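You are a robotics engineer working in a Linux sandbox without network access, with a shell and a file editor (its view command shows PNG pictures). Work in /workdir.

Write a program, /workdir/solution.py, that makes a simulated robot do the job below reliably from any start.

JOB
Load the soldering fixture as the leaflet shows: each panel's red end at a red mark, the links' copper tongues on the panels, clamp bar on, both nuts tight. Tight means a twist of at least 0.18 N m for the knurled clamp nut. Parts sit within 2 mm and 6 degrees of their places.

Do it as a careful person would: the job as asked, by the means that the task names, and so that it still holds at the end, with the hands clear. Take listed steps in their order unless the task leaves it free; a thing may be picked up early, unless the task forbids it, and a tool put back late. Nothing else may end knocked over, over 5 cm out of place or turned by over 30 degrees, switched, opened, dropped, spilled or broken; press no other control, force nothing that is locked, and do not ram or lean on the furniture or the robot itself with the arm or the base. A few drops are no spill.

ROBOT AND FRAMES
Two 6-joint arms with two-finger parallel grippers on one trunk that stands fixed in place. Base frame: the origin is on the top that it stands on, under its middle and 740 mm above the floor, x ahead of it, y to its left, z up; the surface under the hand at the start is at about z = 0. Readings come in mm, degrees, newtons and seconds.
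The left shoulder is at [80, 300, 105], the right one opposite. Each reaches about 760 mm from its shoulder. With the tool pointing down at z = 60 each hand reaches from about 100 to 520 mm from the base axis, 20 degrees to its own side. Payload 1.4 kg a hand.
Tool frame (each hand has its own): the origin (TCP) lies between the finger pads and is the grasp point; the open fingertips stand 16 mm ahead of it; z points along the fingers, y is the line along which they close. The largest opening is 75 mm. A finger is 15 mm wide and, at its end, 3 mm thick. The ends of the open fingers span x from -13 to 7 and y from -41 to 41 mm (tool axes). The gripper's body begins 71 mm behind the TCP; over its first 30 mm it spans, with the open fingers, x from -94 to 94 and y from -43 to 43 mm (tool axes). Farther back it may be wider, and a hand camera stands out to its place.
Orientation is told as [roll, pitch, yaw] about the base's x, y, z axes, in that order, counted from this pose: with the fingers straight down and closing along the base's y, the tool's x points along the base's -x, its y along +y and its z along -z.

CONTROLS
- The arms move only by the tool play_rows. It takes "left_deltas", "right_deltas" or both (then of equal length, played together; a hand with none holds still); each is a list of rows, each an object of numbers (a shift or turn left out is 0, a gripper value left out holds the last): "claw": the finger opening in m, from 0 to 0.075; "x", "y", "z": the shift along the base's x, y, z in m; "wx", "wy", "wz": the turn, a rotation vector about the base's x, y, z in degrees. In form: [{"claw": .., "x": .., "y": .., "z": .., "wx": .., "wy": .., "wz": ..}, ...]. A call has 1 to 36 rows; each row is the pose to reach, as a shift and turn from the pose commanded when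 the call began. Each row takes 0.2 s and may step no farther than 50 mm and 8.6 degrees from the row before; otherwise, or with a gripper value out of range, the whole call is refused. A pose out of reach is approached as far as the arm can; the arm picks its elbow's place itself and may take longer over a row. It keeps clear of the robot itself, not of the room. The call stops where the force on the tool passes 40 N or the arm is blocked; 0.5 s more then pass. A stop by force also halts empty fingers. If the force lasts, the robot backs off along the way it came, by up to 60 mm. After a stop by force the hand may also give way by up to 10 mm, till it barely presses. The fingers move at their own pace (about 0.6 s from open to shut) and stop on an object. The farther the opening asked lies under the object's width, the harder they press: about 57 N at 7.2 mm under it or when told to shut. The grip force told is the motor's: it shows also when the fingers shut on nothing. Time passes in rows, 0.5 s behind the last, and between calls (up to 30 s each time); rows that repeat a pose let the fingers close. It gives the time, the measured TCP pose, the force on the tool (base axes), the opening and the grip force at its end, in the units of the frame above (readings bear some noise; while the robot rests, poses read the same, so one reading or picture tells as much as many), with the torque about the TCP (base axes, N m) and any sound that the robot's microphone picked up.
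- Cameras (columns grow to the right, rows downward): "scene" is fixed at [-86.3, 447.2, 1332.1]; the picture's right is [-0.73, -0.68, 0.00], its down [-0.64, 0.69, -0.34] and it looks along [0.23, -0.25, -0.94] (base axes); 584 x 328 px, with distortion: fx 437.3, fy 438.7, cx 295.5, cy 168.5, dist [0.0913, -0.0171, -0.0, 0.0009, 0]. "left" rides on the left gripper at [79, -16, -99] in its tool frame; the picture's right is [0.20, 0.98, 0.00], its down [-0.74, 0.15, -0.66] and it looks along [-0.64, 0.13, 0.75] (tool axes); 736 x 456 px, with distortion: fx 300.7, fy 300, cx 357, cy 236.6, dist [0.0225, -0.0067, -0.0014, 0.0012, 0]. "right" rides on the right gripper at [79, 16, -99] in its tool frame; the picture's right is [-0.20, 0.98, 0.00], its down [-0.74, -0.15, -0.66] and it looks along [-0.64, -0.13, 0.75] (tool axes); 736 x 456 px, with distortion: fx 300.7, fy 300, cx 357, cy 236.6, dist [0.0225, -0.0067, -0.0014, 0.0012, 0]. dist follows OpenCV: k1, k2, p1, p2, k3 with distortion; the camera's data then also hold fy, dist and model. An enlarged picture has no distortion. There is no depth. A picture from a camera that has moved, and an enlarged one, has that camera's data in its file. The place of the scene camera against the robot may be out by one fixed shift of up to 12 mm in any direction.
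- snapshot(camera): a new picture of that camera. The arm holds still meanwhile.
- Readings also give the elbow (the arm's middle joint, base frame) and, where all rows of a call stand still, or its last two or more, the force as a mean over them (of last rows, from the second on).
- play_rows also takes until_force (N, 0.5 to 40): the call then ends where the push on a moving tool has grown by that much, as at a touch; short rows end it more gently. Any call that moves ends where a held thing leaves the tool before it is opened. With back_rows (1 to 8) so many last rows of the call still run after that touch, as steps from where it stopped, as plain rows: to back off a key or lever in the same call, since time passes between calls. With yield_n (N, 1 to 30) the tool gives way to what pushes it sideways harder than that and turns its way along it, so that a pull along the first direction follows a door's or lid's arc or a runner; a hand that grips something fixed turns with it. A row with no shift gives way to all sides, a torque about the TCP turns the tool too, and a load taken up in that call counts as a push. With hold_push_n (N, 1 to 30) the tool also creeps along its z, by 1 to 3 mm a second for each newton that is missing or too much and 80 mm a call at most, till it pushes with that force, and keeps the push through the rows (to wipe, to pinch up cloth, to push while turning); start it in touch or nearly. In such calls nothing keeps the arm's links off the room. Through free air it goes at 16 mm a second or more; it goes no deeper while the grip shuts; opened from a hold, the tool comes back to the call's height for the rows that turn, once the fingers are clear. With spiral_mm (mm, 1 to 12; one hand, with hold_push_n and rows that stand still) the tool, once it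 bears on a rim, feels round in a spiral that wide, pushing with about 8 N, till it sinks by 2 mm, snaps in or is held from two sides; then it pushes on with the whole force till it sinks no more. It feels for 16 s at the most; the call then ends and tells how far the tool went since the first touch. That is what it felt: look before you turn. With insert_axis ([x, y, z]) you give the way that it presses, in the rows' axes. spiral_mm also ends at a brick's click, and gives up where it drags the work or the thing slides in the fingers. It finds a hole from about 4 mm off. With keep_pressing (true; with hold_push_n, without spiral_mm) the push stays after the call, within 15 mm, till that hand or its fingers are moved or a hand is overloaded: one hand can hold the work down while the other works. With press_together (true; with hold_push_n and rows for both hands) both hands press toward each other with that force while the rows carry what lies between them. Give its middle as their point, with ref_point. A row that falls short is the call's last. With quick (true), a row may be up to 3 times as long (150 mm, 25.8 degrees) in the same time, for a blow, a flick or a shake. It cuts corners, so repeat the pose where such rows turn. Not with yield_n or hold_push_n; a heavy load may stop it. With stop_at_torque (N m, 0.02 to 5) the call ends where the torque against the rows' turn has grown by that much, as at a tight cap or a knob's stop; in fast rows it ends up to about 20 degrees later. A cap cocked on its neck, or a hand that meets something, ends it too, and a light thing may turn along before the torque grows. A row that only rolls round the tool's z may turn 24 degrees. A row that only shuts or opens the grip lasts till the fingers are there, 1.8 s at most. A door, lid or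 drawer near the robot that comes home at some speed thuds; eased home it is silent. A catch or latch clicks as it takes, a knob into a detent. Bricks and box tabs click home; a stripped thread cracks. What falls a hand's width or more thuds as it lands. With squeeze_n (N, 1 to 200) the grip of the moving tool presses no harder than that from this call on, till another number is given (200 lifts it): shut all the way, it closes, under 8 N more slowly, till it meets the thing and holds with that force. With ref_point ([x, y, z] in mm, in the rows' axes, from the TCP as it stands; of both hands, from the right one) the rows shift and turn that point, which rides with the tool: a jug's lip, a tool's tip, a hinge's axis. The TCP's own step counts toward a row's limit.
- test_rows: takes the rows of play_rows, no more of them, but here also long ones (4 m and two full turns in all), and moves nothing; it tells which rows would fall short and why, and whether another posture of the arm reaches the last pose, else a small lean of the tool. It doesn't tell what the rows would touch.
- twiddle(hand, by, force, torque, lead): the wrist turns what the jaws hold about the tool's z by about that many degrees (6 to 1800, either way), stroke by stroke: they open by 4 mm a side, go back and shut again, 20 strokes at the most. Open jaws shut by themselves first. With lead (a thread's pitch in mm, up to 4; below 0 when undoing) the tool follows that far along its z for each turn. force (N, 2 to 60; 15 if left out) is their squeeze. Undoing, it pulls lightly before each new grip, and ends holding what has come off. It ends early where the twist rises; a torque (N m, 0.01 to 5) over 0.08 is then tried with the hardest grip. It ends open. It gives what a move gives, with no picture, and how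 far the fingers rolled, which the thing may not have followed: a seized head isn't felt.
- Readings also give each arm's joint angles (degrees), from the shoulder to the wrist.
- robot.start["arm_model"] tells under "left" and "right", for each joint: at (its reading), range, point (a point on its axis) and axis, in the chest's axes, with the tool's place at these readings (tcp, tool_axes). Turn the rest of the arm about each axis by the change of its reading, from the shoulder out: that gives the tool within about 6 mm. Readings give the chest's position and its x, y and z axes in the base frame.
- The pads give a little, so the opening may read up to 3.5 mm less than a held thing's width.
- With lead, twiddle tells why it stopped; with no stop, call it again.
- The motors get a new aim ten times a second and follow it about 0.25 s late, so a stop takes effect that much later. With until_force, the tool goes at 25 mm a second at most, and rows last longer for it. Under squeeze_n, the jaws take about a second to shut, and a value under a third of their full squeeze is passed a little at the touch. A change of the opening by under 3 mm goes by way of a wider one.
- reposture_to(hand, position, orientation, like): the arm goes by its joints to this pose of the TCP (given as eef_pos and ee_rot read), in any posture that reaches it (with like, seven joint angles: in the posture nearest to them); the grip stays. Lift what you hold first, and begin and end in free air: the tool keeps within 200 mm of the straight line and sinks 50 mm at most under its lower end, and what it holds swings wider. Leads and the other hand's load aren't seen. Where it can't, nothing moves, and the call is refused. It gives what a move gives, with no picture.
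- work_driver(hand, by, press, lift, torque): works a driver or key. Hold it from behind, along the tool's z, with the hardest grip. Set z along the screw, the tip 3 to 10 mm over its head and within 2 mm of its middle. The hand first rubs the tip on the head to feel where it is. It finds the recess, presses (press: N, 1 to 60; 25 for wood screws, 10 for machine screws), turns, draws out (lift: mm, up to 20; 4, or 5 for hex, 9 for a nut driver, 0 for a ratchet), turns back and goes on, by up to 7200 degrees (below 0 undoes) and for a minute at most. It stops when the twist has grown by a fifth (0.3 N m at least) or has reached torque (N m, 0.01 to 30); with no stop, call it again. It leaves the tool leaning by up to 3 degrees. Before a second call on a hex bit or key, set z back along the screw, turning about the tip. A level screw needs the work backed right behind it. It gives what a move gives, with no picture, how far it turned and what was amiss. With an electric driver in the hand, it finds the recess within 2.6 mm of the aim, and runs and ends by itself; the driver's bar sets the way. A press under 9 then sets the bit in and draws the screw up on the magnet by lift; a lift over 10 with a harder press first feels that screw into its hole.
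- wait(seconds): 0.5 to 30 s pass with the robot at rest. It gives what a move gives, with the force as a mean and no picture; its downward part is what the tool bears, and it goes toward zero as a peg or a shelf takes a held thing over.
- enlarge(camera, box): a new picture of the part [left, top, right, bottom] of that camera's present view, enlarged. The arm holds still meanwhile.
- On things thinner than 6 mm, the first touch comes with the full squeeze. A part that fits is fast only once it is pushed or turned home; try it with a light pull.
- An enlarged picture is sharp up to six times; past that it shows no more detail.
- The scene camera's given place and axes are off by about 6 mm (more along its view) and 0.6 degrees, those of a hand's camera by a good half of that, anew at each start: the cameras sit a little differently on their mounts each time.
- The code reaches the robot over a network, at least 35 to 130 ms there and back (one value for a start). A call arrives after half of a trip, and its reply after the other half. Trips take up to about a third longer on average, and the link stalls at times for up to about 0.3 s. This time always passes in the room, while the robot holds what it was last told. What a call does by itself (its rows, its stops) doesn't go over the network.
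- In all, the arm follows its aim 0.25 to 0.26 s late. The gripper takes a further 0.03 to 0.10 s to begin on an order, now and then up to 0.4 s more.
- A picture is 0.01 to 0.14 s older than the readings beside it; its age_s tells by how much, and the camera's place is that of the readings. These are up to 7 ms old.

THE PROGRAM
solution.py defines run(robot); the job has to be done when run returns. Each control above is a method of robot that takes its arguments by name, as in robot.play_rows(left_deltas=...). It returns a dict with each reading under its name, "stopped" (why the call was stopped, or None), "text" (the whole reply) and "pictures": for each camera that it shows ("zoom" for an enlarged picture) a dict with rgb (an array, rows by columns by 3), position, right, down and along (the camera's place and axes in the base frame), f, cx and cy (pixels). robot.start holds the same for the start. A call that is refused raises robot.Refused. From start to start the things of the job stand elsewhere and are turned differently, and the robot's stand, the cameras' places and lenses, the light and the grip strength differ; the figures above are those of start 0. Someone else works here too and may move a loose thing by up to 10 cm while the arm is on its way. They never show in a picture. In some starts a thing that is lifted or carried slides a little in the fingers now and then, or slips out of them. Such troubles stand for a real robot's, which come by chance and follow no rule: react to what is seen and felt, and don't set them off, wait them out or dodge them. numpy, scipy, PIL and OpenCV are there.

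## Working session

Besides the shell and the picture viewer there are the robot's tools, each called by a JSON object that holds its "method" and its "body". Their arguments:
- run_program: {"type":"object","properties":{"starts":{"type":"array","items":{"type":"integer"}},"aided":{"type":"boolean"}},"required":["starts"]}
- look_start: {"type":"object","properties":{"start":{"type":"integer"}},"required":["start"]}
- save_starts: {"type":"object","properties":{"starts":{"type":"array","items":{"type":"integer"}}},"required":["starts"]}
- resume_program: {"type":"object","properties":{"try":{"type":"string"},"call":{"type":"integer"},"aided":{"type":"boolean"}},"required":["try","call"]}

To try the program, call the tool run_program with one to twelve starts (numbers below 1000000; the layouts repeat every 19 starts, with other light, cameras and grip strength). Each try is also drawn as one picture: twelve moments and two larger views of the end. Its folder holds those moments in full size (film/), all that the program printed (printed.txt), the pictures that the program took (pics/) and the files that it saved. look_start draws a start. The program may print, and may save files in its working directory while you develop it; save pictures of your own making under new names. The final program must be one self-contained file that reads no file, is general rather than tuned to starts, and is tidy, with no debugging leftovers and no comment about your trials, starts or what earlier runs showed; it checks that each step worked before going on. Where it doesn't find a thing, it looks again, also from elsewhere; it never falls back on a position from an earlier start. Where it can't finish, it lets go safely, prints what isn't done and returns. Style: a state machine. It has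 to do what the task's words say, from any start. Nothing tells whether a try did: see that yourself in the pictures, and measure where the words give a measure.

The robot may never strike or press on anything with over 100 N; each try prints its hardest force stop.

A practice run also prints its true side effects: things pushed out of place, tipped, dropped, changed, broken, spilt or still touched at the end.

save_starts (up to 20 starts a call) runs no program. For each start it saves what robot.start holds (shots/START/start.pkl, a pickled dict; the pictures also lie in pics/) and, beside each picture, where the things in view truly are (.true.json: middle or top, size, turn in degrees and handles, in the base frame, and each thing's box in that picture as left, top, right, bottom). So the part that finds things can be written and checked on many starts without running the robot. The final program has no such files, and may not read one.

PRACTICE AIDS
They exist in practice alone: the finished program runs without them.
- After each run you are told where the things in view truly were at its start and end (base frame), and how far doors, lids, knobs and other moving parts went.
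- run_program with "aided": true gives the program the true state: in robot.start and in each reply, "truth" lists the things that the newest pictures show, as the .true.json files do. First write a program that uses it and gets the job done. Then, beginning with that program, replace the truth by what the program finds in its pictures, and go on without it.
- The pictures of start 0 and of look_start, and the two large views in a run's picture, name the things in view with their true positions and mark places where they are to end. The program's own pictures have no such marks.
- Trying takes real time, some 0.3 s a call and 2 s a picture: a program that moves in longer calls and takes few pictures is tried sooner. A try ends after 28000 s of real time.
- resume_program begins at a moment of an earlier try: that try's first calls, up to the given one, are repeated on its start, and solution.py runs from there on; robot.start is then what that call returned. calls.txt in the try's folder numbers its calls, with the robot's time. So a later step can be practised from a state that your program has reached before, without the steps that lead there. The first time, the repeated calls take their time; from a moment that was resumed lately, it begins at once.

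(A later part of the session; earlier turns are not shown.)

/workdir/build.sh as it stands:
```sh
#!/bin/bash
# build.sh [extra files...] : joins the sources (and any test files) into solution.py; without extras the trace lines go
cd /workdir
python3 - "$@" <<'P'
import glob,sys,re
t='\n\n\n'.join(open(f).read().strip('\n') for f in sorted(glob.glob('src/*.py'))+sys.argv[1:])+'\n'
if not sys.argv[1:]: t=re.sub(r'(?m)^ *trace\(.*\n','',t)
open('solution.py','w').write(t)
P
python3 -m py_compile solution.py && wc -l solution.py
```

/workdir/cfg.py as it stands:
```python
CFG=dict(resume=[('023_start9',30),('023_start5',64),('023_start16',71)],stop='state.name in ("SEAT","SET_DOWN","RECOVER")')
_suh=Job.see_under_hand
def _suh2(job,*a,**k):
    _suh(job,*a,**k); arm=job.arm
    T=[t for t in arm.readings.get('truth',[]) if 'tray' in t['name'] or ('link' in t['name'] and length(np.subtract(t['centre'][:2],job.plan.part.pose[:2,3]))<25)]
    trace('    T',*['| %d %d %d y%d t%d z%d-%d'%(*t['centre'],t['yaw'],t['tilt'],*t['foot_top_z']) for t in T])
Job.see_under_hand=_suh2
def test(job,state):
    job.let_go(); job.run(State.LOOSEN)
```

```bash
cd /workdir && cat src/g_bench.py src/c_things.py rec.py
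```

```text
# ----------------------------------------------------------------------------------------------
# What is known of the bench: the fixture, its places, the loose parts and the free table.
# ----------------------------------------------------------------------------------------------

GRID = 10.0
TABLE_CELLS = np.moveaxis(np.mgrid[0:560:GRID, -820:820:GRID, 0:1], 0, -1)[:, :, 0]
BAR_SEAT = PAD_TOP + 3
NUT_SEAT = BAR_SEAT + 12


@dataclasses.dataclass(eq=False)
class Place:
    name: str
    kind: Kind
    pose: np.ndarray     # in the fixture's frame
    filled: bool = False
    screwing_arm: Arm = None     # while its nut is on the thread but not yet tight
    play: np.ndarray = dataclasses.field(default_factory=shift)     # how its part sits in it
    setbacks: int = 0

    def home(self, fixture, part):
        """Of the poses in which a part fills this place, the one nearest to the part's own."""
        if self.kind is NUTS:
            return fixture @ self.pose @ turn(z=yaw_of(inverse(fixture) @ part))
        return min((fixture @ self.pose @ turn(z=twin) for twin in self.kind.twins),
                   key=lambda pose: length(difference(pose, part)))

    def error(self, fixture, part):
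        return difference(inverse(self.home(fixture, part)) @ part, np.eye(4))

    def holds(self, fixture, part, slack=0.0):
        error = self.error(fixture, part)
        return length(error[:2]) < 1.7 + slack and abs(error[2]) < 1.6 + slack and length(error[3:]) < 3 + slack


@dataclasses.dataclass(eq=False)
class Part:
    kind: Kind
    pose: np.ndarray     # in the base frame
    merit: float = 0.0
    rim: np.ndarray = ()     # points of the tray's rim close by

    @property
    def across_rim(self):
        return self.kind is LINKS and sum(np.all(np.abs(apply(inverse(self.pose), point)[:2]) < (28, 5))
                                          for point in self.rim) > 2


def leaflet_places():
    """The places in the leaflet's order; a panel's +x end is red, a link's tongues point along +y."""
    places = [Place(f"panel {i + 1}", PANELS, shift(0, NEST_Y[i], PAD_TOP) @ turn(z=90 - 90 * MARK_SIDE[i]))
              for i in (0, 2, 4, 1, 3)]
    places += [Place(f"link between panels {i + 1} and {i + 2}", LINKS,
                     shift(-MARK_SIDE[i] * PIN_X, NEST_Y[i] - 29, PLATE_TOP) @ turn(z=-90 * MARK_SIDE[i]))
               for i in (0, 2, 1, 3)]
    places.append(Place("clamp bar", BARS, shift(z=BAR_SEAT) @ turn(z=90)))
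    return places + [Place(f"nut beside panel {n}", NUTS, shift(0, y, NUT_SEAT))
                     for n, y in ((1, STUD_Y), (5, -STUD_Y))]


class Bench:
    def __init__(self):
        self.calibration = Calibration()
        self.places = leaflet_places()
        self.parts = []
        self.assembly = FIXTURE
        self.bare = np.zeros(TABLE_CELLS.shape[:2], bool)

    @property
    def fixture(self):
        return self.calibration.fixture()

    def loose(self, kind):
        return [part for part in self.parts if part.kind is kind]

    def open_places(self, kind):
        return [place for place in self.places if place.kind is kind and not place.filled]

    def lacks(self, kind):
        return len(self.loose(kind)) < len(self.open_places(kind))

    def forget(self, part):
        self.parts = [other for other in self.parts if other is not part]

    def shape_with(self, places):
        """One shape of the fixture and the parts in these places, to be recognised as a whole."""
        solids = fixture_solids([place.pose[1, 3] for place in places if place.kind is PANELS])
        for place in places:
            for corners, material in place.kind.shape.solids:
                look = STEEL if place.kind in (BARS, NUTS) else SHADED if material == DARK else material
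                solids.append((apply(place.pose @ place.play, corners), look))
        return Shape(solids)

    def update_assembly(self):
        self.assembly = self.shape_with([place for place in self.places if place.filled])

    def sight_fixture(self, arm, view, others=(), learn=True):
        """The fixture's pose as this view has it; the sighting also refines the calibration."""
        for span in (7.5, 25):
            fit = locate(view, self.assembly, [self.fixture], (8, 8, 8, 1.5, 1.5, 1.5), others, span)
            trace("fixture", view, fit, self.fixture)
            if good(fit, 0.62, 60):
                if learn and good(fit, 0.8, 150):
                    self.calibration.add(arm, inverse(arm.mount @ fit.pose))
                    view.pose = arm.pose @ arm.mount
                return view.pose @ fit.pose
        raise Setback("the fixture is not seen where it should be")

    def shows_filled(self, view, fixture, place):
        """Whether a view from some way off shows a part in this place."""
        rest = self.shape_with([other for other in self.places if other.filled and other is not place])
        fit = locate(view, place.kind.shape, [fixture @ place.pose], (0.7, 0.7, 0.7, 1, 1, 1), [(rest, fixture)])
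        trace("  inspect " + place.name, view, fit, fixture @ place.pose)
        return good(fit, 0.75, 20) and place.holds(fixture, fit.world, slack=0.4)

    def scan(self, view):
        """Notes the loose parts and the bare table that a view shows; gives the parts seen."""
        pixels = view.pixels(TABLE_CELLS)
        near = np.linalg.norm(TABLE_CELLS - place_of(view.pose), axis=2) < 2.2 * view.pose[2, 3]
        paint = np.where(view.inside(pixels, 6) & near, paint_of(view.colours(pixels)), NOTHING)
        self.bare = (self.bare | (paint == MAT)) & ~np.isin(paint, (RED, WOOD, BLUE, CELL))
        seen = []
        for kind in KINDS:
            filled = [place for place in self.places if place.kind is kind and (place.filled or place.screwing_arm)]
            for fit in kind.find(view) if self.open_places(kind) else ():
                if all(length(place.error(self.fixture, fit.world)[:2]) > 15 for place in filled):
                    seen.append(self.note(kind, fit, view))
                    trace("  seen " + kind.name, view, fit)
        return seen

    def note(self, kind, fit, view):
        same = [part for part in self.loose(kind)
                if kind is BARS or length(difference(part.pose, fit.world)[:2]) < max(kind.width, 20)]
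        part = same[0] if same else Part(kind, fit.world, -math.inf)
        self.parts = [other for other in self.parts if other not in same] + [part]
        if fit.merit > 0.8 * part.merit or length(difference(part.pose, fit.world)[:2]) > 12:
            part.pose, part.merit = fit.world, fit.merit
            part.rim = tray_rim(view, fit.world)
        return part

    def clearance(self, points, but):
        """How far these points stay from the fixture, its load and the loose parts."""
        things = [(self.assembly, self.fixture)]
        things += [(part.kind.shape, part.pose) for part in self.parts if part is not but]
        return min(shape.distance(apply(inverse(pose), points)) for shape, pose in things)

    def on_fixture(self, part):
        return bool(np.all(np.abs(apply(inverse(self.fixture), place_of(part.pose))[:2]) < (75, 190)))

    def has_room(self, part, pose):
        """Whether a long part could lie so, on bare mat from end to end."""
        points = apply(pose, [(x, 0, 5) for x in np.linspace(-part.kind.radius, part.kind.radius, 25)])
        cells = np.clip(np.round((points - TABLE_CELLS[0, 0])[:, :2] / GRID), 0, np.array(self.bare.shape) - 1)
        return self.bare[tuple(cells.astype(int).T)].all() and self.clearance(points, part) > 20

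    def free_spots(self, radius, but):
        """Points of the table with bare mat all round."""
        room = cv2.distanceTransform(np.pad(self.bare, 1).astype(np.uint8), cv2.DIST_L2, 5)[1:-1, 1:-1] * GRID
        spots = TABLE_CELLS[::2, ::2][room[::2, ::2] > radius]
        return [spot for spot in spots if self.clearance(np.array([spot + 5 * UP]), but) > radius]


def tray_rim(view, pose):
    """Points of the black tray's rim round a part, also where the part hides it."""
    cells = np.moveaxis(np.mgrid[-48:49:2, -48:49:2, 8:9], 0, -1)[:, :, 0] + (*pose[:2, 3], 0)
    pixels = view.pixels(cells)
    paint = paint_of(view.colours(pixels))
    hidden = np.isfinite(cast_all(view.fingers, view.rays(pixels.reshape(-1, 2)))[0]).reshape(paint.shape)
    hidden |= ~view.inside(pixels, 8)

    def near(mask, size=5):
        return cv2.dilate(mask.astype(np.uint8), np.ones((size, size), np.uint8)) > 0

    dark = near(~near((paint != DARK) | near(hidden)))
    if dark.sum() < 60:
        return np.zeros((0, 3))
    tray = cv2.fillConvexPoly(np.zeros(dark.shape, np.uint8), cv2.convexHull(np.argwhere(dark)[:, ::-1]), 1) > 0
    return cells[tray & near(~tray) & ~near(hidden, 11)]
# ----------------------------------------------------------------------------------------------
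# The things of the job. Each frame has its origin in the middle of the underside, with z up.
# ----------------------------------------------------------------------------------------------

PLATE_TOP, PAD_TOP, COLLAR_TOP, PIN_TOP, GUIDE_TOP, STUD_TOP = 12.0, 20.0, 24.5, 24.0, 26.0, 43.0
NEST_Y = (116.0, 58.0, 0.0, -58.0, -116.0)
MARK_SIDE = (-1, 1, -1, 1, -1)
MARKS = np.array([(53.5 * side, y, PLATE_TOP) for side, y in zip(MARK_SIDE, NEST_Y)])
PIN_X, STUD_Y = 39.5, 158.0


def fixture_solids(covered=()):
    """covered: the y of the nests whose pad lies in a panel's shadow."""
    solids = [(box(-66, 66, -184, 184, -1, 0), MAT), (box(-59.8, 59.8, -177.7, 177.7, 0, PLATE_TOP), PLATE)]
    guide = ((0, PLATE_TOP), (3.5, PLATE_TOP), (0, 23.3), (1.8, GUIDE_TOP), (3.5, GUIDE_TOP))
    for (mark_x, y, _) in MARKS:
        solids.append((box(mark_x - 4, mark_x + 4, y - 16, y + 16, PLATE_TOP, PLATE_TOP + 0.05), RED))
        solids.append((box(-24.7, 24.7, y - 11.75, y + 11.75, PLATE_TOP, PAD_TOP - 0.3),
                       SHADED if y in covered else DARK))
        for a, b in itertools.product((-1, 1), repeat=2):
            beside = [(21 * a + w, y + b * (18.5 + u), z) for w in (-3.5, 3.5) for u, z in guide]
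            at_end = [(a * (29.5 + u), y + 12.5 * b + w, z) for w in (-3.5, 3.5) for u, z in guide]
            solids += [(np.array(beside), DARK), (np.array(at_end), DARK)]
    for y in (-STUD_Y, STUD_Y):
        solids.append((cylinder(0, y, 9, PLATE_TOP, COLLAR_TOP, 12), STEEL))
        solids.append((cylinder(0, y, 3, COLLAR_TOP, STUD_TOP, 8), STEEL))
    return solids


def hole(x, radius, z):
    return cylinder(x, 0, radius, z, z + 0.02, 10), HOLE


@functools.lru_cache(maxsize=64)
def finger_shape(opening):
    """Both fingers in the tool's frame, from sections of z, front x, back x, inner y, outer y."""
    sections = ((16, 4.7, -4.1, 0, 2.15), (14.5, 6.6, -6.3, 0, 2.4), (4, 5.9, -16.2, 0, 4.85),
                (-10, 5.8, -29.3, 0.9, 7.3), (-26, 5.6, -43.8, 1.9, 14.1), (-40, 5.6, -60.7, 3.9, 20))
    solids = [(box(-75, 5, -60, 60, -90, -62), PALM)]
    for side in (-1, 1):
        rings = [[(x, side * (opening / 2 + y), z) for x in (front, back) for y in (inner, outer)]
                 for z, front, back, inner, outer in sections]
        solids += [(np.array(lower + upper), FINGER) for lower, upper in zip(rings, rings[1:])]
        solids.append((box(-90, 7, side * opening / 2, side * (opening / 2 + 32), -75, -40), PALM))
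    return Shape(solids)


FIXTURE = Shape(fixture_solids())
PANEL = Shape([(box(-28.65, 28.65, -17.85, 17.85, -0.1, 3), DARK), (box(21.8, 28.65, -17.85, 17.85, 3, 3.02), RED),
               (box(-21.45, 21.8, -15.95, 15.95, 3, 3.02), CELL),
               (box(23.1, 27.55, -2.9, 2.9, 3, 3.04), COPPER), (box(-27.55, -23.1, -2.9, 2.9, 3, 3.04), COPPER)])
LINK = Shape([(box(-35.6, 35.6, -6, 6, 0, 22), WOOD), hole(-18, 2.4, 22), hole(18, 2.4, 22),
              (box(-31.4, 31.4, 6, 6.5, 11.7, 18.5), STRIP),
              (box(26.4, 31.4, 6, 16.8, 11.7, 12.2), COPPER), (box(-31.4, -26.4, 6, 16.8, 11.7, 12.2), COPPER)])
BAR = Shape([(box(-171.8, 171.8, -9.78, 9.78, 2.2, 12), BLUE), hole(-STUD_Y, 4, 12), hole(STUD_Y, 4, 12)])
NUT = Shape([(np.vstack([cylinder(0, 0, 13.7, 5.9, 14.1), cylinder(0, 0, 12.95, 6, 15)]), RED),
             (cylinder(0, 0, 6.5, 0, 6, 12), STEEL), hole(0, 3.25, 15)])
# ---- development recorder ----
import pickle as _pickle, time as _time, os as _os
class _Rec:
    def __init__(s,robot):
        s._r=robot; s.start=robot.start; s.Refused=robot.Refused; s.log=[]; s.n=0
    def __getattr__(s,name):
        def f(**k):
            s.n+=1
            o=getattr(s._r,name)(**k)
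            o2=dict(o); o2['pictures']={c:{**p,'rgb':cv2.imencode('.png',p['rgb'])[1]} for c,p in o.get('pictures',{}).items()}
            s.log.append([name,{},k,o2,[]])
            if o.get('stopped'): trace('  stopped',name,o['stopped'])
            for line in o.get('text','').splitlines():
                if 'sound' in line.lower() or 'heard' in line.lower(): trace('  SOUND',line[:200])
            return o
        return f
_look=Arm.look
def _look2(self,*a,**k):
    v=_look(self,*a,**k); v.n=len(self.robot.log)-1
    self.robot.log[-1][1].update(pose=v.pose,mount=self.mount,opening=self.opening,side=self.side); return v
Arm.look=_look2
_locate=locate
_SH={'FIXTURE':FIXTURE,'PANEL':PANEL,'LINK':LINK,'BAR':BAR,'NUT':NUT}
def _nm(sh): return next((k for k,v in _SH.items() if v is sh),sh.solids)
def locate(view,shape,guesses,doubt,others=(),*a,**k):
    f=_locate(view,shape,guesses,doubt,others,*a,**k)
    if f is not None: f.args=(_nm(shape),guesses,doubt,[(_nm(s),p) for s,p in others],a,k)
    return f
def _p(T): return '(%.1f %.1f %.1f y%.1f t%.1f)'%(*T[:3,3],yaw_of(T),tilt_of(T))
_CK={}
def trace(tag,*a):
    if tag=='reach' and not a[0]: return
    if tag=='STATE':
        job,state=a; b=job.bench; c=b.calibration; a=(state.name,)
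        if state.name in ('CHOOSE','CARRY','LOOSEN','SEAT','TIGHTEN','INSPECT'):
            class P(_pickle.Pickler):
                def persistent_id(s,o):
                    if o is REC: return 'REC'
                    if isinstance(o,Kind): return 'K%d'%KINDS.index(o)
                    if isinstance(o,(View,Shape)): return 'V'
                    if isinstance(o,type) and globals().get(o.__name__) is o: return 'C'+o.__name__
            import io; f=io.BytesIO(); P(f).dump(job); _CK[REC.n]=(state.name,f.getvalue())
        if _CFG.get('stop') and eval(_CFG['stop'],globals(),dict(job=job,state=state,filled=sum(p.filled for p in b.places))): raise _Stop()
    out=[]
    if a and isinstance(a[0],View):
        v,fit=a[:2]
        if hasattr(v,'n') and fit is not None: REC.log[v.n][4].append((tag,fit.pose,getattr(fit,'args',None),v.pose))
        out.append('v%d'%getattr(v,'n',-1)); a=a[1:]
    for x in a:
        if isinstance(x,Fit): out.append('%s sh%.2f n%d m%.0f'%(_p(x.world) if hasattr(x,'world') else '',x.share,x.count,x.merit))
        elif isinstance(x,Plan): out.append('%s %s->%s lean%.0f %s c%.0f'%(x.arm.side,_p(x.part.pose),_p(x.goal),tilt_of(x.grasp@TOOL_DOWN),x.direct,x.cost))
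        elif isinstance(x,np.ndarray) and x.shape==(4,4):
            out.append('d'+str(difference(inverse(x)@a[0].world,np.eye(4)).round(1)) if isinstance(a[0],Fit) else _p(x))
        elif isinstance(x,np.ndarray): out.append(str(x.round(1)))
        elif isinstance(x,float): out.append('%.2f'%x)
        else: out.append(str(x))
    _TR.write('%d %s %s\n'%(REC.n,tag,' '.join(' '.join(out).split()))); _TR.flush()
_print=print
def print(*a): _print(*a); trace('PRINT',*a)
class _Stop(BaseException): pass
_run=run
def run(robot):
    global REC,_TR,_CFG
    np.set_printoptions(precision=2,suppress=True,linewidth=200)
    REC=_Rec(robot); t=_time.time(); _TR=open('trace.txt','w'); _CFG=globals().get('CFG',{})
    try:
        if _CFG.get('resume'):
            class U(_pickle.Unpickler):
                def persistent_load(s,i): return REC if i=='REC' else KINDS[int(i[1:])] if i[0]=='K' else None if i=='V' else globals()[i[1:]]
            import io; opts=[]
            for d,n in (_CFG['resume'] if isinstance(_CFG['resume'],list) else [_CFG['resume']]):
                state,blob=_pickle.load(open(f'/workdir/runs/{d}/ck.pkl','rb'))[n]; job=U(io.BytesIO(blob)).load()
                opts.append((sum(length(np.subtract(job.arm.readings[k],robot.start[k])) for k in ('left_eef_pos','right_eef_pos')),d,n,state,job))
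            _,d,n,state,job=min(opts,key=lambda o:o[0])
            st=_pickle.load(open(f'/workdir/runs/{d}/start.pkl','rb')); REC.start=st; REC.n=n
            for p in job.bench.places: p.play=getattr(p,'play',np.eye(4))
            job.bench.update_assembly()
            for arm in job.arms: arm.lens=View(st['pictures'][arm.side])
            globals().get('test',lambda job,state: job.run(state))(job,State[state])
        else: _run(REC)
    except _Stop: pass
    finally:
        _pickle.dump((REC.start,REC.log),open('log.pkl','wb')); _pickle.dump(REC.start,open('start.pkl','wb')); _pickle.dump(_CK,open('ck.pkl','wb'))
        print('real s',round(_time.time()-t),'cpu',round(_time.process_time()),'calls',REC.n)
```

```bash
cd /workdir && cp cfg.py cfg_loosen.py && echo "CFG={}" > cfg.py && ./build.sh cfg.py rec.py && df -h . | tail -1 && du -sh runs
```

```text
1928 solution.py
/dev/vda        252G  3.2G   78G   4% /
1.7G	runs
```

{"method": "run_program", "body": {"starts": [19,20,21,22]}}

```text
start 19: the program ran to its end; ended at 650 s after 848 calls; force stops 0; side effects: none; picture: runs/038_start19/film.png
truly, at the start (base frame, mm): red-tipped solar panel middle [198.0, 297.0, 17.0], turned 89.0 degrees; red-tipped solar panel middle [262.0, 296.0, 17.0], turned -91.0 degrees; red-tipped solar panel middle [327.0, 341.0, 17.0], turned -91.0 degrees; tab link middle [104.0, -30.0, 11.0], turned -92.0 degrees; tab link middle [137.0, -188.0, 11.0], turned 110.0 degrees; tab link middle [289.0, -180.0, 15.0], turned -174.0 degrees; tab link middle [306.0, -321.0, 15.0], turned -95.0 degrees; clamp bar middle [394.0, 85.0, 6.0], turned 93.0 degrees; knurled clamp nut middle [369.0, -176.0, 12.0], turned 41.0 degrees; knurled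 clamp nut middle [352.0, -354.0, 12.0], turned 58.0 degrees; black parts tray middle [314.0, -268.0, 5.0], turned -95.0 degrees; panel rest middle [263.0, 342.0, 8.0], turned -91.0 degrees; leaflet middle [596.0, 60.0, 133.0], turned -90.0 degrees
truly, at the end (base frame, mm): red-tipped solar panel middle [262.0, 118.0, 21.0], turned -180.0 degrees; red-tipped solar panel middle [262.0, 2.0, 21.0], turned 180.0 degrees; red-tipped solar panel middle [262.0, 176.0, 22.0], turned 0.0 degrees; red-tipped solar panel middle [262.0, -56.0, 21.0], turned 0.0 degrees; red-tipped solar panel middle [262.0, 60.0, 22.0], turned 0.0 degrees; tab link middle [297.0, 147.0, 23.0], turned -90.0 degrees; tab link middle [186.0, -179.0, 11.0], turned -90.0 degrees; tab link middle [296.0, 31.0, 23.0], turned -90.0 degrees; tab link middle [228.0, 89.0, 23.0], turned 90.0 degrees; clamp bar middle [394.0, 85.0, 6.0], turned 93.0 degrees; knurled clamp nut middle [369.0, -176.0, 12.0], turned 41.0 degrees; knurled clamp nut middle [352.0, -354.0, 12.0], turned 58.0 degrees; panel rest middle [263.0, 342.0, 8.0], turned -91.0 degrees; black parts tray middle [314.0, -268.0, 5.0], turned -95.0 degrees
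Setback with the link between panels 4 and 5: the right arm was stopped in row 7 (right hand): the held thing left the tool; the commanded pose is now the measured one.
Setback with the link between panels 4 and 5: the part does not go into its place.
Setback with the link between panels 4 and 5: the part does not go into its place.
Setback with the link between panels 4 and 5: the part does not go into its place.
Setback with the link between panels 4 and 5: the part did not stay in its place.
Setback with the link between panels 4 and 5: the part is not where it was.
Setback with the link between panels 4 and 5: the part does not lie under the hand as it seemed to.
Setback with the link between panels 4 and 5: the part does not go into its place.
Not done: link between panels 4 and 5, clamp bar, nut beside panel 1, nut beside panel 5.
real s 1743 cpu 153 calls 848

start 20: the program ran to its end; ended at 877 s after 801 calls; force stops 0; side effects: none; picture: runs/038_start20/film.png
truly, at the start (base frame, mm): red-tipped solar panel middle [304.0, 208.0, 17.0], turned -116.0 degrees; red-tipped solar panel middle [264.0, 125.0, 17.0], turned 64.0 degrees; red-tipped solar panel middle [361.0, 180.0, 17.0], turned 64.0 degrees; red-tipped solar panel middle [321.0, 97.0, 17.0], turned -116.0 degrees; red-tipped solar panel middle [399.0, 110.0, 17.0], turned -116.0 degrees; tab link middle [147.0, -410.0, 11.0], turned -25.0 degrees; tab link middle [182.0, -554.0, 11.0], turned 24.0 degrees; tab link middle [245.0, -376.0, 12.0], turned -178.0 degrees; tab link middle [298.0, -609.0, 15.0], turned 135.0 degrees; clamp bar middle [390.0, -213.0, 6.0], turned -86.0 degrees; knurled clamp nut middle [374.0, -476.0, 12.0], turned -72.0 degrees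; knurled clamp nut middle [365.0, -590.0, 12.0], turned -99.0 degrees; leaflet middle [569.0, -253.0, 133.0], turned -95.0 degrees; panel rest middle [341.0, 138.0, 8.0], turned -116.0 degrees; black parts tray middle [316.0, -542.0, 5.0], turned -99.0 degrees
truly, at the end (base frame, mm): red-tipped solar panel middle [262.0, -306.0, 22.0], turned 0.0 degrees; red-tipped solar panel middle [262.0, -190.0, 22.0], turned 0.0 degrees; red-tipped solar panel middle [262.0, -132.0, 22.0], turned -180.0 degrees; red-tipped solar panel middle [262.0, -248.0, 22.0], turned -180.0 degrees; red-tipped solar panel middle [262.0, -74.0, 22.0], turned 0.0 degrees; tab link middle [228.0, -161.0, 23.0], turned 90.0 degrees; tab link middle [297.0, -219.0, 23.0], turned -90.0 degrees; tab link middle [228.0, -277.0, 23.0], turned 90.0 degrees; tab link middle [296.0, -103.0, 23.0], turned -90.0 degrees; clamp bar middle [263.0, -189.0, 29.0], turned -90.0 degrees; knurled clamp nut middle [262.0, -348.0, 43.0], turned -122.0 degrees; knurled clamp nut middle [262.0, -32.0, 43.0], turned -87.0 degrees; black parts tray middle [316.0, -542.0, 5.0], turned -99.0 degrees; panel rest middle [341.0, 138.0, 8.0], turned -116.0 degrees; leaflet middle [570.0, -252.0, 133.0], turned -95.0 degrees
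Setback with the link between panels 1 and 2: the part does not lie under the hand as it seemed to.
Setback with the link between panels 4 and 5: the part does not go into its place.
Setback with the clamp bar: the bar's end is not seen.
The fixture is loaded and both nuts are tight.
real s 2122 cpu 107 calls 801

start 21: the program ran to its end; ended at 279 s after 287 calls; force stops 0; side effects: none; picture: runs/038_start21/film.png
truly, at the start (base frame, mm): red-tipped solar panel middle [136.0, 186.0, 17.0], turned -103.0 degrees; red-tipped solar panel middle [115.0, 97.0, 17.0], turned 77.0 degrees; red-tipped solar panel middle [198.0, 172.0, 17.0], turned 77.0 degrees; red-tipped solar panel middle [177.0, 82.0, 17.0], turned -103.0 degrees; red-tipped solar panel middle [250.0, 113.0, 17.0], turned -103.0 degrees; tab link middle [178.0, -498.0, 15.0], turned -141.0 degrees; tab link middle [140.0, -581.0, 15.0], turned -112.0 degrees; tab link middle [269.0, -498.0, 15.0], turned -117.0 degrees; tab link middle [213.0, -587.0, 15.0], turned 82.0 degrees; clamp bar middle [359.0, -120.0, 6.0], turned -88.0 degrees; knurled clamp nut middle [455.0, -442.0, 8.0], turned -168.0 degrees; knurled clamp nut middle [260.0, -652.0, 12.0], turned -76.0 degrees; leaflet middle [559.0, -170.0, 133.0], turned -82.0 degrees; panel rest middle [188.0, 127.0, 8.0], turned -103.0 degrees; black parts tray middle [213.0, -554.0, 5.0], turned -112.0 degrees
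truly, at the end (base frame, mm): red-tipped solar panel middle [136.0, 186.0, 17.0], turned -103.0 degrees; red-tipped solar panel middle [262.0, -306.0, 22.0], turned 0.0 degrees; red-tipped solar panel middle [262.0, -190.0, 22.0], turned 0.0 degrees; red-tipped solar panel middle [262.0, -132.0, 22.0], turned -180.0 degrees; red-tipped solar panel middle [262.0, -74.0, 22.0], turned 0.0 degrees; tab link middle [178.0, -498.0, 15.0], turned -141.0 degrees; tab link middle [140.0, -581.0, 15.0], turned -112.0 degrees; tab link middle [269.0, -498.0, 15.0], turned -117.0 degrees; tab link middle [213.0, -587.0, 15.0], turned 82.0 degrees; clamp bar middle [359.0, -120.0, 6.0], turned -88.0 degrees; knurled clamp nut middle [455.0, -442.0, 8.0], turned -168.0 degrees; knurled clamp nut middle [260.0, -652.0, 12.0], turned -76.0 degrees; black parts tray middle [213.0, -554.0, 5.0], turned -112.0 degrees; panel rest middle [188.0, 127.0, 8.0], turned -103.0 degrees; leaflet middle [559.0, -170.0, 133.0], turned -82.0 degrees
Setback with the panel 1: the part is not where it was.
Setback with the panel 2: the part lies otherwise than it seemed to.
Setback with the panel 4: no panel is within reach.
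Setback with the panel 4: the part is not where it was.
Setback with the panel 4: the part lies otherwise than it seemed to.
Setback with the panel 4: no panel is within reach.
Setback with the panel 4: no panel is within reach.
Not done: panel 4, link between panels 1 and 2, link between panels 3 and 4, link between panels 2 and 3, link between panels 4 and 5, clamp bar, nut beside panel 1, nut beside panel 5.
real s 564 cpu 35 calls 287

start 22: the program ran to its end; ended at 886 s after 832 calls; force stops 0; side effects: none; picture: runs/038_start22/film.png
truly, at the start (base frame, mm): red-tipped solar panel middle [135.0, 119.0, 17.0], turned -73.0 degrees; red-tipped solar panel middle [163.0, 31.0, 17.0], turned 107.0 degrees; red-tipped solar panel middle [196.0, 138.0, 17.0], turned 107.0 degrees; red-tipped solar panel middle [224.0, 50.0, 17.0], turned -73.0 degrees; red-tipped solar panel middle [271.0, 113.0, 17.0], turned -73.0 degrees; tab link middle [165.0, -367.0, 11.0], turned 27.0 degrees; tab link middle [151.0, -534.0, 11.0], turned -88.0 degrees; tab link middle [295.0, -462.0, 15.0], turned -90.0 degrees; tab link middle [287.0, -589.0, 15.0], turned -175.0 degrees; clamp bar middle [379.0, -169.0, 6.0], turned 88.0 degrees; knurled clamp nut middle [365.0, -433.0, 12.0], turned 103.0 degrees; knurled clamp nut middle [361.0, -523.0, 12.0], turned -23.0 degrees; leaflet middle [581.0, -210.0, 133.0], turned -94.0 degrees; black parts tray middle [297.0, -515.0, 5.0], turned -90.0 degrees; panel rest middle [210.0, 94.0, 8.0], turned -73.0 degrees
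truly, at the end (base frame, mm): red-tipped solar panel middle [262.0, -132.0, 22.0], turned 180.0 degrees; red-tipped solar panel middle [262.0, -306.0, 22.0], turned 0.0 degrees; red-tipped solar panel middle [262.0, -190.0, 22.0], turned 0.0 degrees; red-tipped solar panel middle [262.0, -248.0, 21.0], turned 180.0 degrees; red-tipped solar panel middle [262.0, -74.0, 22.0], turned 0.0 degrees; tab link middle [228.0, -277.0, 23.0], turned 90.0 degrees; tab link middle [297.0, -219.0, 23.0], turned -90.0 degrees; tab link middle [228.0, -161.0, 23.0], turned 90.0 degrees; tab link middle [297.0, -103.0, 23.0], turned -90.0 degrees; clamp bar middle [262.0, -189.0, 29.0], turned 90.0 degrees; knurled clamp nut middle [262.0, -32.0, 43.0], turned 82.0 degrees; knurled clamp nut middle [262.0, -348.0, 43.0], turned -90.0 degrees; black parts tray middle [297.0, -515.0, 5.0], turned -90.0 degrees; panel rest middle [210.0, 94.0, 8.0], turned -73.0 degrees; leaflet middle [581.0, -210.0, 133.0], turned -94.0 degrees
Setback with the link between panels 3 and 4: the part did not stay in its place.
Setback with the link between panels 4 and 5: the part does not go into its place.
The fixture is loaded and both nuts are tight.
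real s 2189 cpu 122 calls 832
```

```bash
cd /workdir && grep -v "  seen\|^[0-9]* fixture\|^[0-9]* held\|inspect" runs/038_start21/trace.txt | cut -c1-210 | grep -v "seat\|STATE" | head -80
```

```text
2 mount left 25 [-5.1 4. 5.4 -0.1 -0. 0. ]
4 mount right 25 [ 0.1 -3.5 4.3 0.1 0. -0.1]
7 find v6 None
10 find v9 (266.4 -184.9 0.6 y0.4 t2.1) sh0.99 n914 m892
12 calibrate v11 (266.7 -187.5 0.3 y0.1 t1.9) sh1.00 n935 m927
12 calib right [ 0. 0. -0. -0. 0.1 0. ] [ 263. -190.6 0.2] [-0. 0.1 0.1 1.4 -0.2 0. -0. 0. 5.5 0.8 1.2 -0. 0.3]
14 calibrate v13 (263.4 -185.6 0.5 y0.5 t0.9) sh0.99 n937 m925
14 calib right [-0. -0.4 -0.2 -0.9 0.4 -0.6] [ 262.6 -191.4 0.1] [ 0. 0.2 0.2 2.4 0. -0.1 0.3 0. 12. -0.4 -4.3 -0.1 -0.7]
16 calibrate v15 (263.2 -192.1 -0.1 y0.1 t0.4) sh0.97 n918 m860
16 calib right [-0.4 -0.2 -0.3 0.8 -0.2 0.1] [ 262.7 -191.3 0.3] [-0. 0.3 0.1 2.5 0.2 0.1 0.4 0. 12.8 -0.3 -5.2 -0.1 -0.9]
19 calibrate v18 (271.3 -178.4 -3.8 y1.3 t1.6) sh0.98 n806 m780
19 calib left [ 0. -0.2 -0.2 -0. 0.1 0. ] [ 262.9 -190.3 0.1] [ 0.4 0. -0.1 -1.3 -1. -1.5 -0.1 -0. -5.1 -0.7 -1.1 0.1 -0.2]
21 calibrate v20 (261.3 -190.3 -0.3 y0.1 t0.5) sh0.99 n522 m510
21 calib left [ 0.1 -0. -0.2 0.1 -1.1 0. ] [ 262.9 -190.3 0.1] [ 0.4 0.1 -0.1 -1.3 -0.9 -1.5 -0.1 -0. -4.8 -1. -1.8 0. -0.3]
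23 calibrate v22 (265.2 -189.3 -2.2 y0.3 t0.3) sh0.99 n382 m374
23 calib left [-0.6 -0.4 0.6 -0.3 -0.5 -0.5] [ 263.3 -190. -0.1] [ 0.5 -0.1 -0.1 -1. -1.1 -1.9 0.2 -0. -3.3 -1.6 -3.3 -0. -0.6]
42 plan panel 1 right (337.2 -129.1 18.1 y179.6 t4.0)->(263.5 -74.0 20.0 y179.9 t0.0) lean0 True c2
44 PRINT Setback with the panel 1: the part is not where it was.
68 plan panel 1 left (250.9 111.9 15.0 y77.0 t0.2)->(263.5 -74.0 20.0 y179.9 t0.0) lean0 True c7
71 approach [-0. 0.3 -0.3] left (250.9 112.2 14.7 y76.8 t0.4)->(263.5 -74.0 20.0 y179.9 t0.0) lean0 True c5
73 pregrasp v72 (251.5 111.7 14.1 y76.8 t0.2) sh0.99 n212 m206 d[-0.4 -0.6 -0.6 -0. 0.3 -0. ]
74 at grasp [ 0.3 -0.5 0.7 0.1 0.1 -0.3] [ 1.3 -2.3 1.2]
75 closed 35.40 [ 1.7 -1.5 2.7 -0.1 -0.2 0. ] [-0.6 0.1 -0.1] 22.40
79 calib left [-0.1 0.4 -0.1 1. -0.8 -0. ] [ 263.3 -190.4 -0.2] [ 0.5 -0.1 -0. -1.1 -0.9 -1.9 0.4 -0. -3.9 -1.6 -2.9 0.1 -0.5]
86 verify v85 (262.8 -75.2 20.4 y179.8 t0.5) sh0.99 n189 m185 d[ 0.7 0.6 0.1 0.1 -0.2 -0. ]
96 plan panel 3 right (199.6 172.2 17.9 y-103.0 t0.3)->(263.3 -190.4 20.0 y179.8 t0.0) lean14 True c10
101 approach [0.4 2.1 1.7] right (200.0 174.2 19.6 y-103.2 t0.7)->(263.3 -190.4 20.0 y179.8 t0.0) lean14 True c8
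103 pregrasp v102 (201.3 174.4 19.6 y-103.3 t0.8) sh0.99 n189 m185 d[-0.5 1.2 0. -0.2 0. -0.1]
107 at grasp [-0.2 -0.8 -0.4 -0.3 0.1 -0.2] [-0.3 2.2 2.9]
108 closed 35.10 [-1. -1.2 -0.2 -0.3 0.1 0. ] [0. 2.4 0.9] 21.40
112 calib right [-0.7 -0.1 0.2 -0.5 0.5 0.6] [ 263.6 -190.1 -0.1] [-0.4 0.4 0.4 2.1 0.2 0.1 0.3 -0. 11.8 1.6 -3.2 -0.1 -0.8]
121 verify v120 (264.7 -190.2 19.7 y179.8 t0.1) sh0.99 n147 m143 d[-0.3 0.4 -0.1 -0. 0. 0. ]
136 plan panel 5 right (115.3 96.2 13.7 y-103.1 t0.2)->(263.3 -306.1 20.0 y179.9 t0.0) lean0 True c26
141 approach [0.4 2.3 4.9] right (115.7 98.5 18.6 y-103.0 t0.4)->(263.3 -306.1 20.0 y179.9 t0.0) lean0 True c12
143 pregrasp v142 (115.8 99.8 19.5 y-103.0 t0.9) sh0.99 n204 m200 d[-1.3 -0.2 1. -0.3 0.4 0. ]
145 at grasp [-0.5 0.2 1.7 0. -0.1 0.1] [1. 7.9 1.2]
146 closed 35.40 [-0.5 0.8 3.4 0.2 -0.1 0.1] [ 0. -0.1 -0.1] 21.30
150 calib right [0.2 0.1 0.7 0.4 0. 0.1] [ 263.4 -190.2 -0.1] [-0.4 0.5 0.4 2.2 0.3 0. 0.3 0. 12.5 1.1 -3.8 -0.1 -1. ]
159 verify v158 (262.0 -306.0 19.7 y-179.8 t0.3) sh0.98 n174 m168 d[-0.2 0.3 0. -0.1 -0.1 0.2]
166 plan panel 2 left (136.5 188.7 18.7 y76.9 t0.7)->(263.5 -132.2 20.0 y-0.1 t0.0) lean14 True c19
173 approach [ 0.8 -0.9 -3.9] None
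173 PRINT Setback with the panel 2: the part lies otherwise than it seemed to.
193 plan panel 2 right (178.0 84.0 18.1 y77.2 t0.9)->(263.5 -132.2 20.0 y-0.1 t0.0) lean0 True c4
199 approach [ 0.5 -0.2 -0.8] right (178.5 83.8 17.4 y76.9 t0.5)->(263.5 -132.2 20.0 y-0.1 t0.0) lean0 True c2
201 pregrasp v200 (179.5 83.8 18.3 y76.8 t0.7) sh1.00 n184 m184 d[ 0.2 -1. 0.9 0.4 -0.1 -0.1]
202 at grasp [ 0.1 0.3 -0.3 0.4 0.1 0. ] [-1.8 0.7 1. ]
203 closed 35.40 [ 0.2 0.8 0.9 0.5 0. -0.1] [0.5 0.6 0.3] 21.50
207 calib right [ 0.2 -0.7 0.1 -0.3 -0.1 -0.6] [ 263.3 -190.2 -0.1] [-0.4 0.5 0.5 2.2 0.3 0. 0.3 0. 13.1 1.1 -3.8 -0.2 -1.1]
220 verify v219 (262.4 -132.2 20.7 y0.1 t0.3) sh1.00 n160 m160 d[-0.3 -0.1 0.1 0.1 0. 0.1]
226 plan panel 4 None
226 PRINT Setback with the panel 4: no panel is within reach.
230 plan panel 4 right (341.1 -245.6 10.1 y179.4 t0.2)->(380.0 -360.0 0.0 y60.0 t0.0) lean0 False c4
232 PRINT Setback with the panel 4: the part is not where it was.
255 plan panel 4 left (134.6 194.9 11.1 y76.8 t0.7)->(140.0 0.0 0.0 y180.0 t0.0) lean14 False c40
261 approach [ 2.5 -7.3 3.8] None
261 PRINT Setback with the panel 4: the part lies otherwise than it seemed to.
270 plan panel 4 None
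270 PRINT Setback with the panel 4: no panel is within reach.
280 plan panel 4 None
280 PRINT Setback with the panel 4: no panel is within reach.
287 PRINT Not done: panel 4, link between panels 1 and 2, link between panels 3 and 4, link between panels 2 and 3, link between panels 4 and 5, clamp bar, nut beside panel 1, nut beside panel 5.
287 PRINT real s 564 cpu 35 calls 287
```

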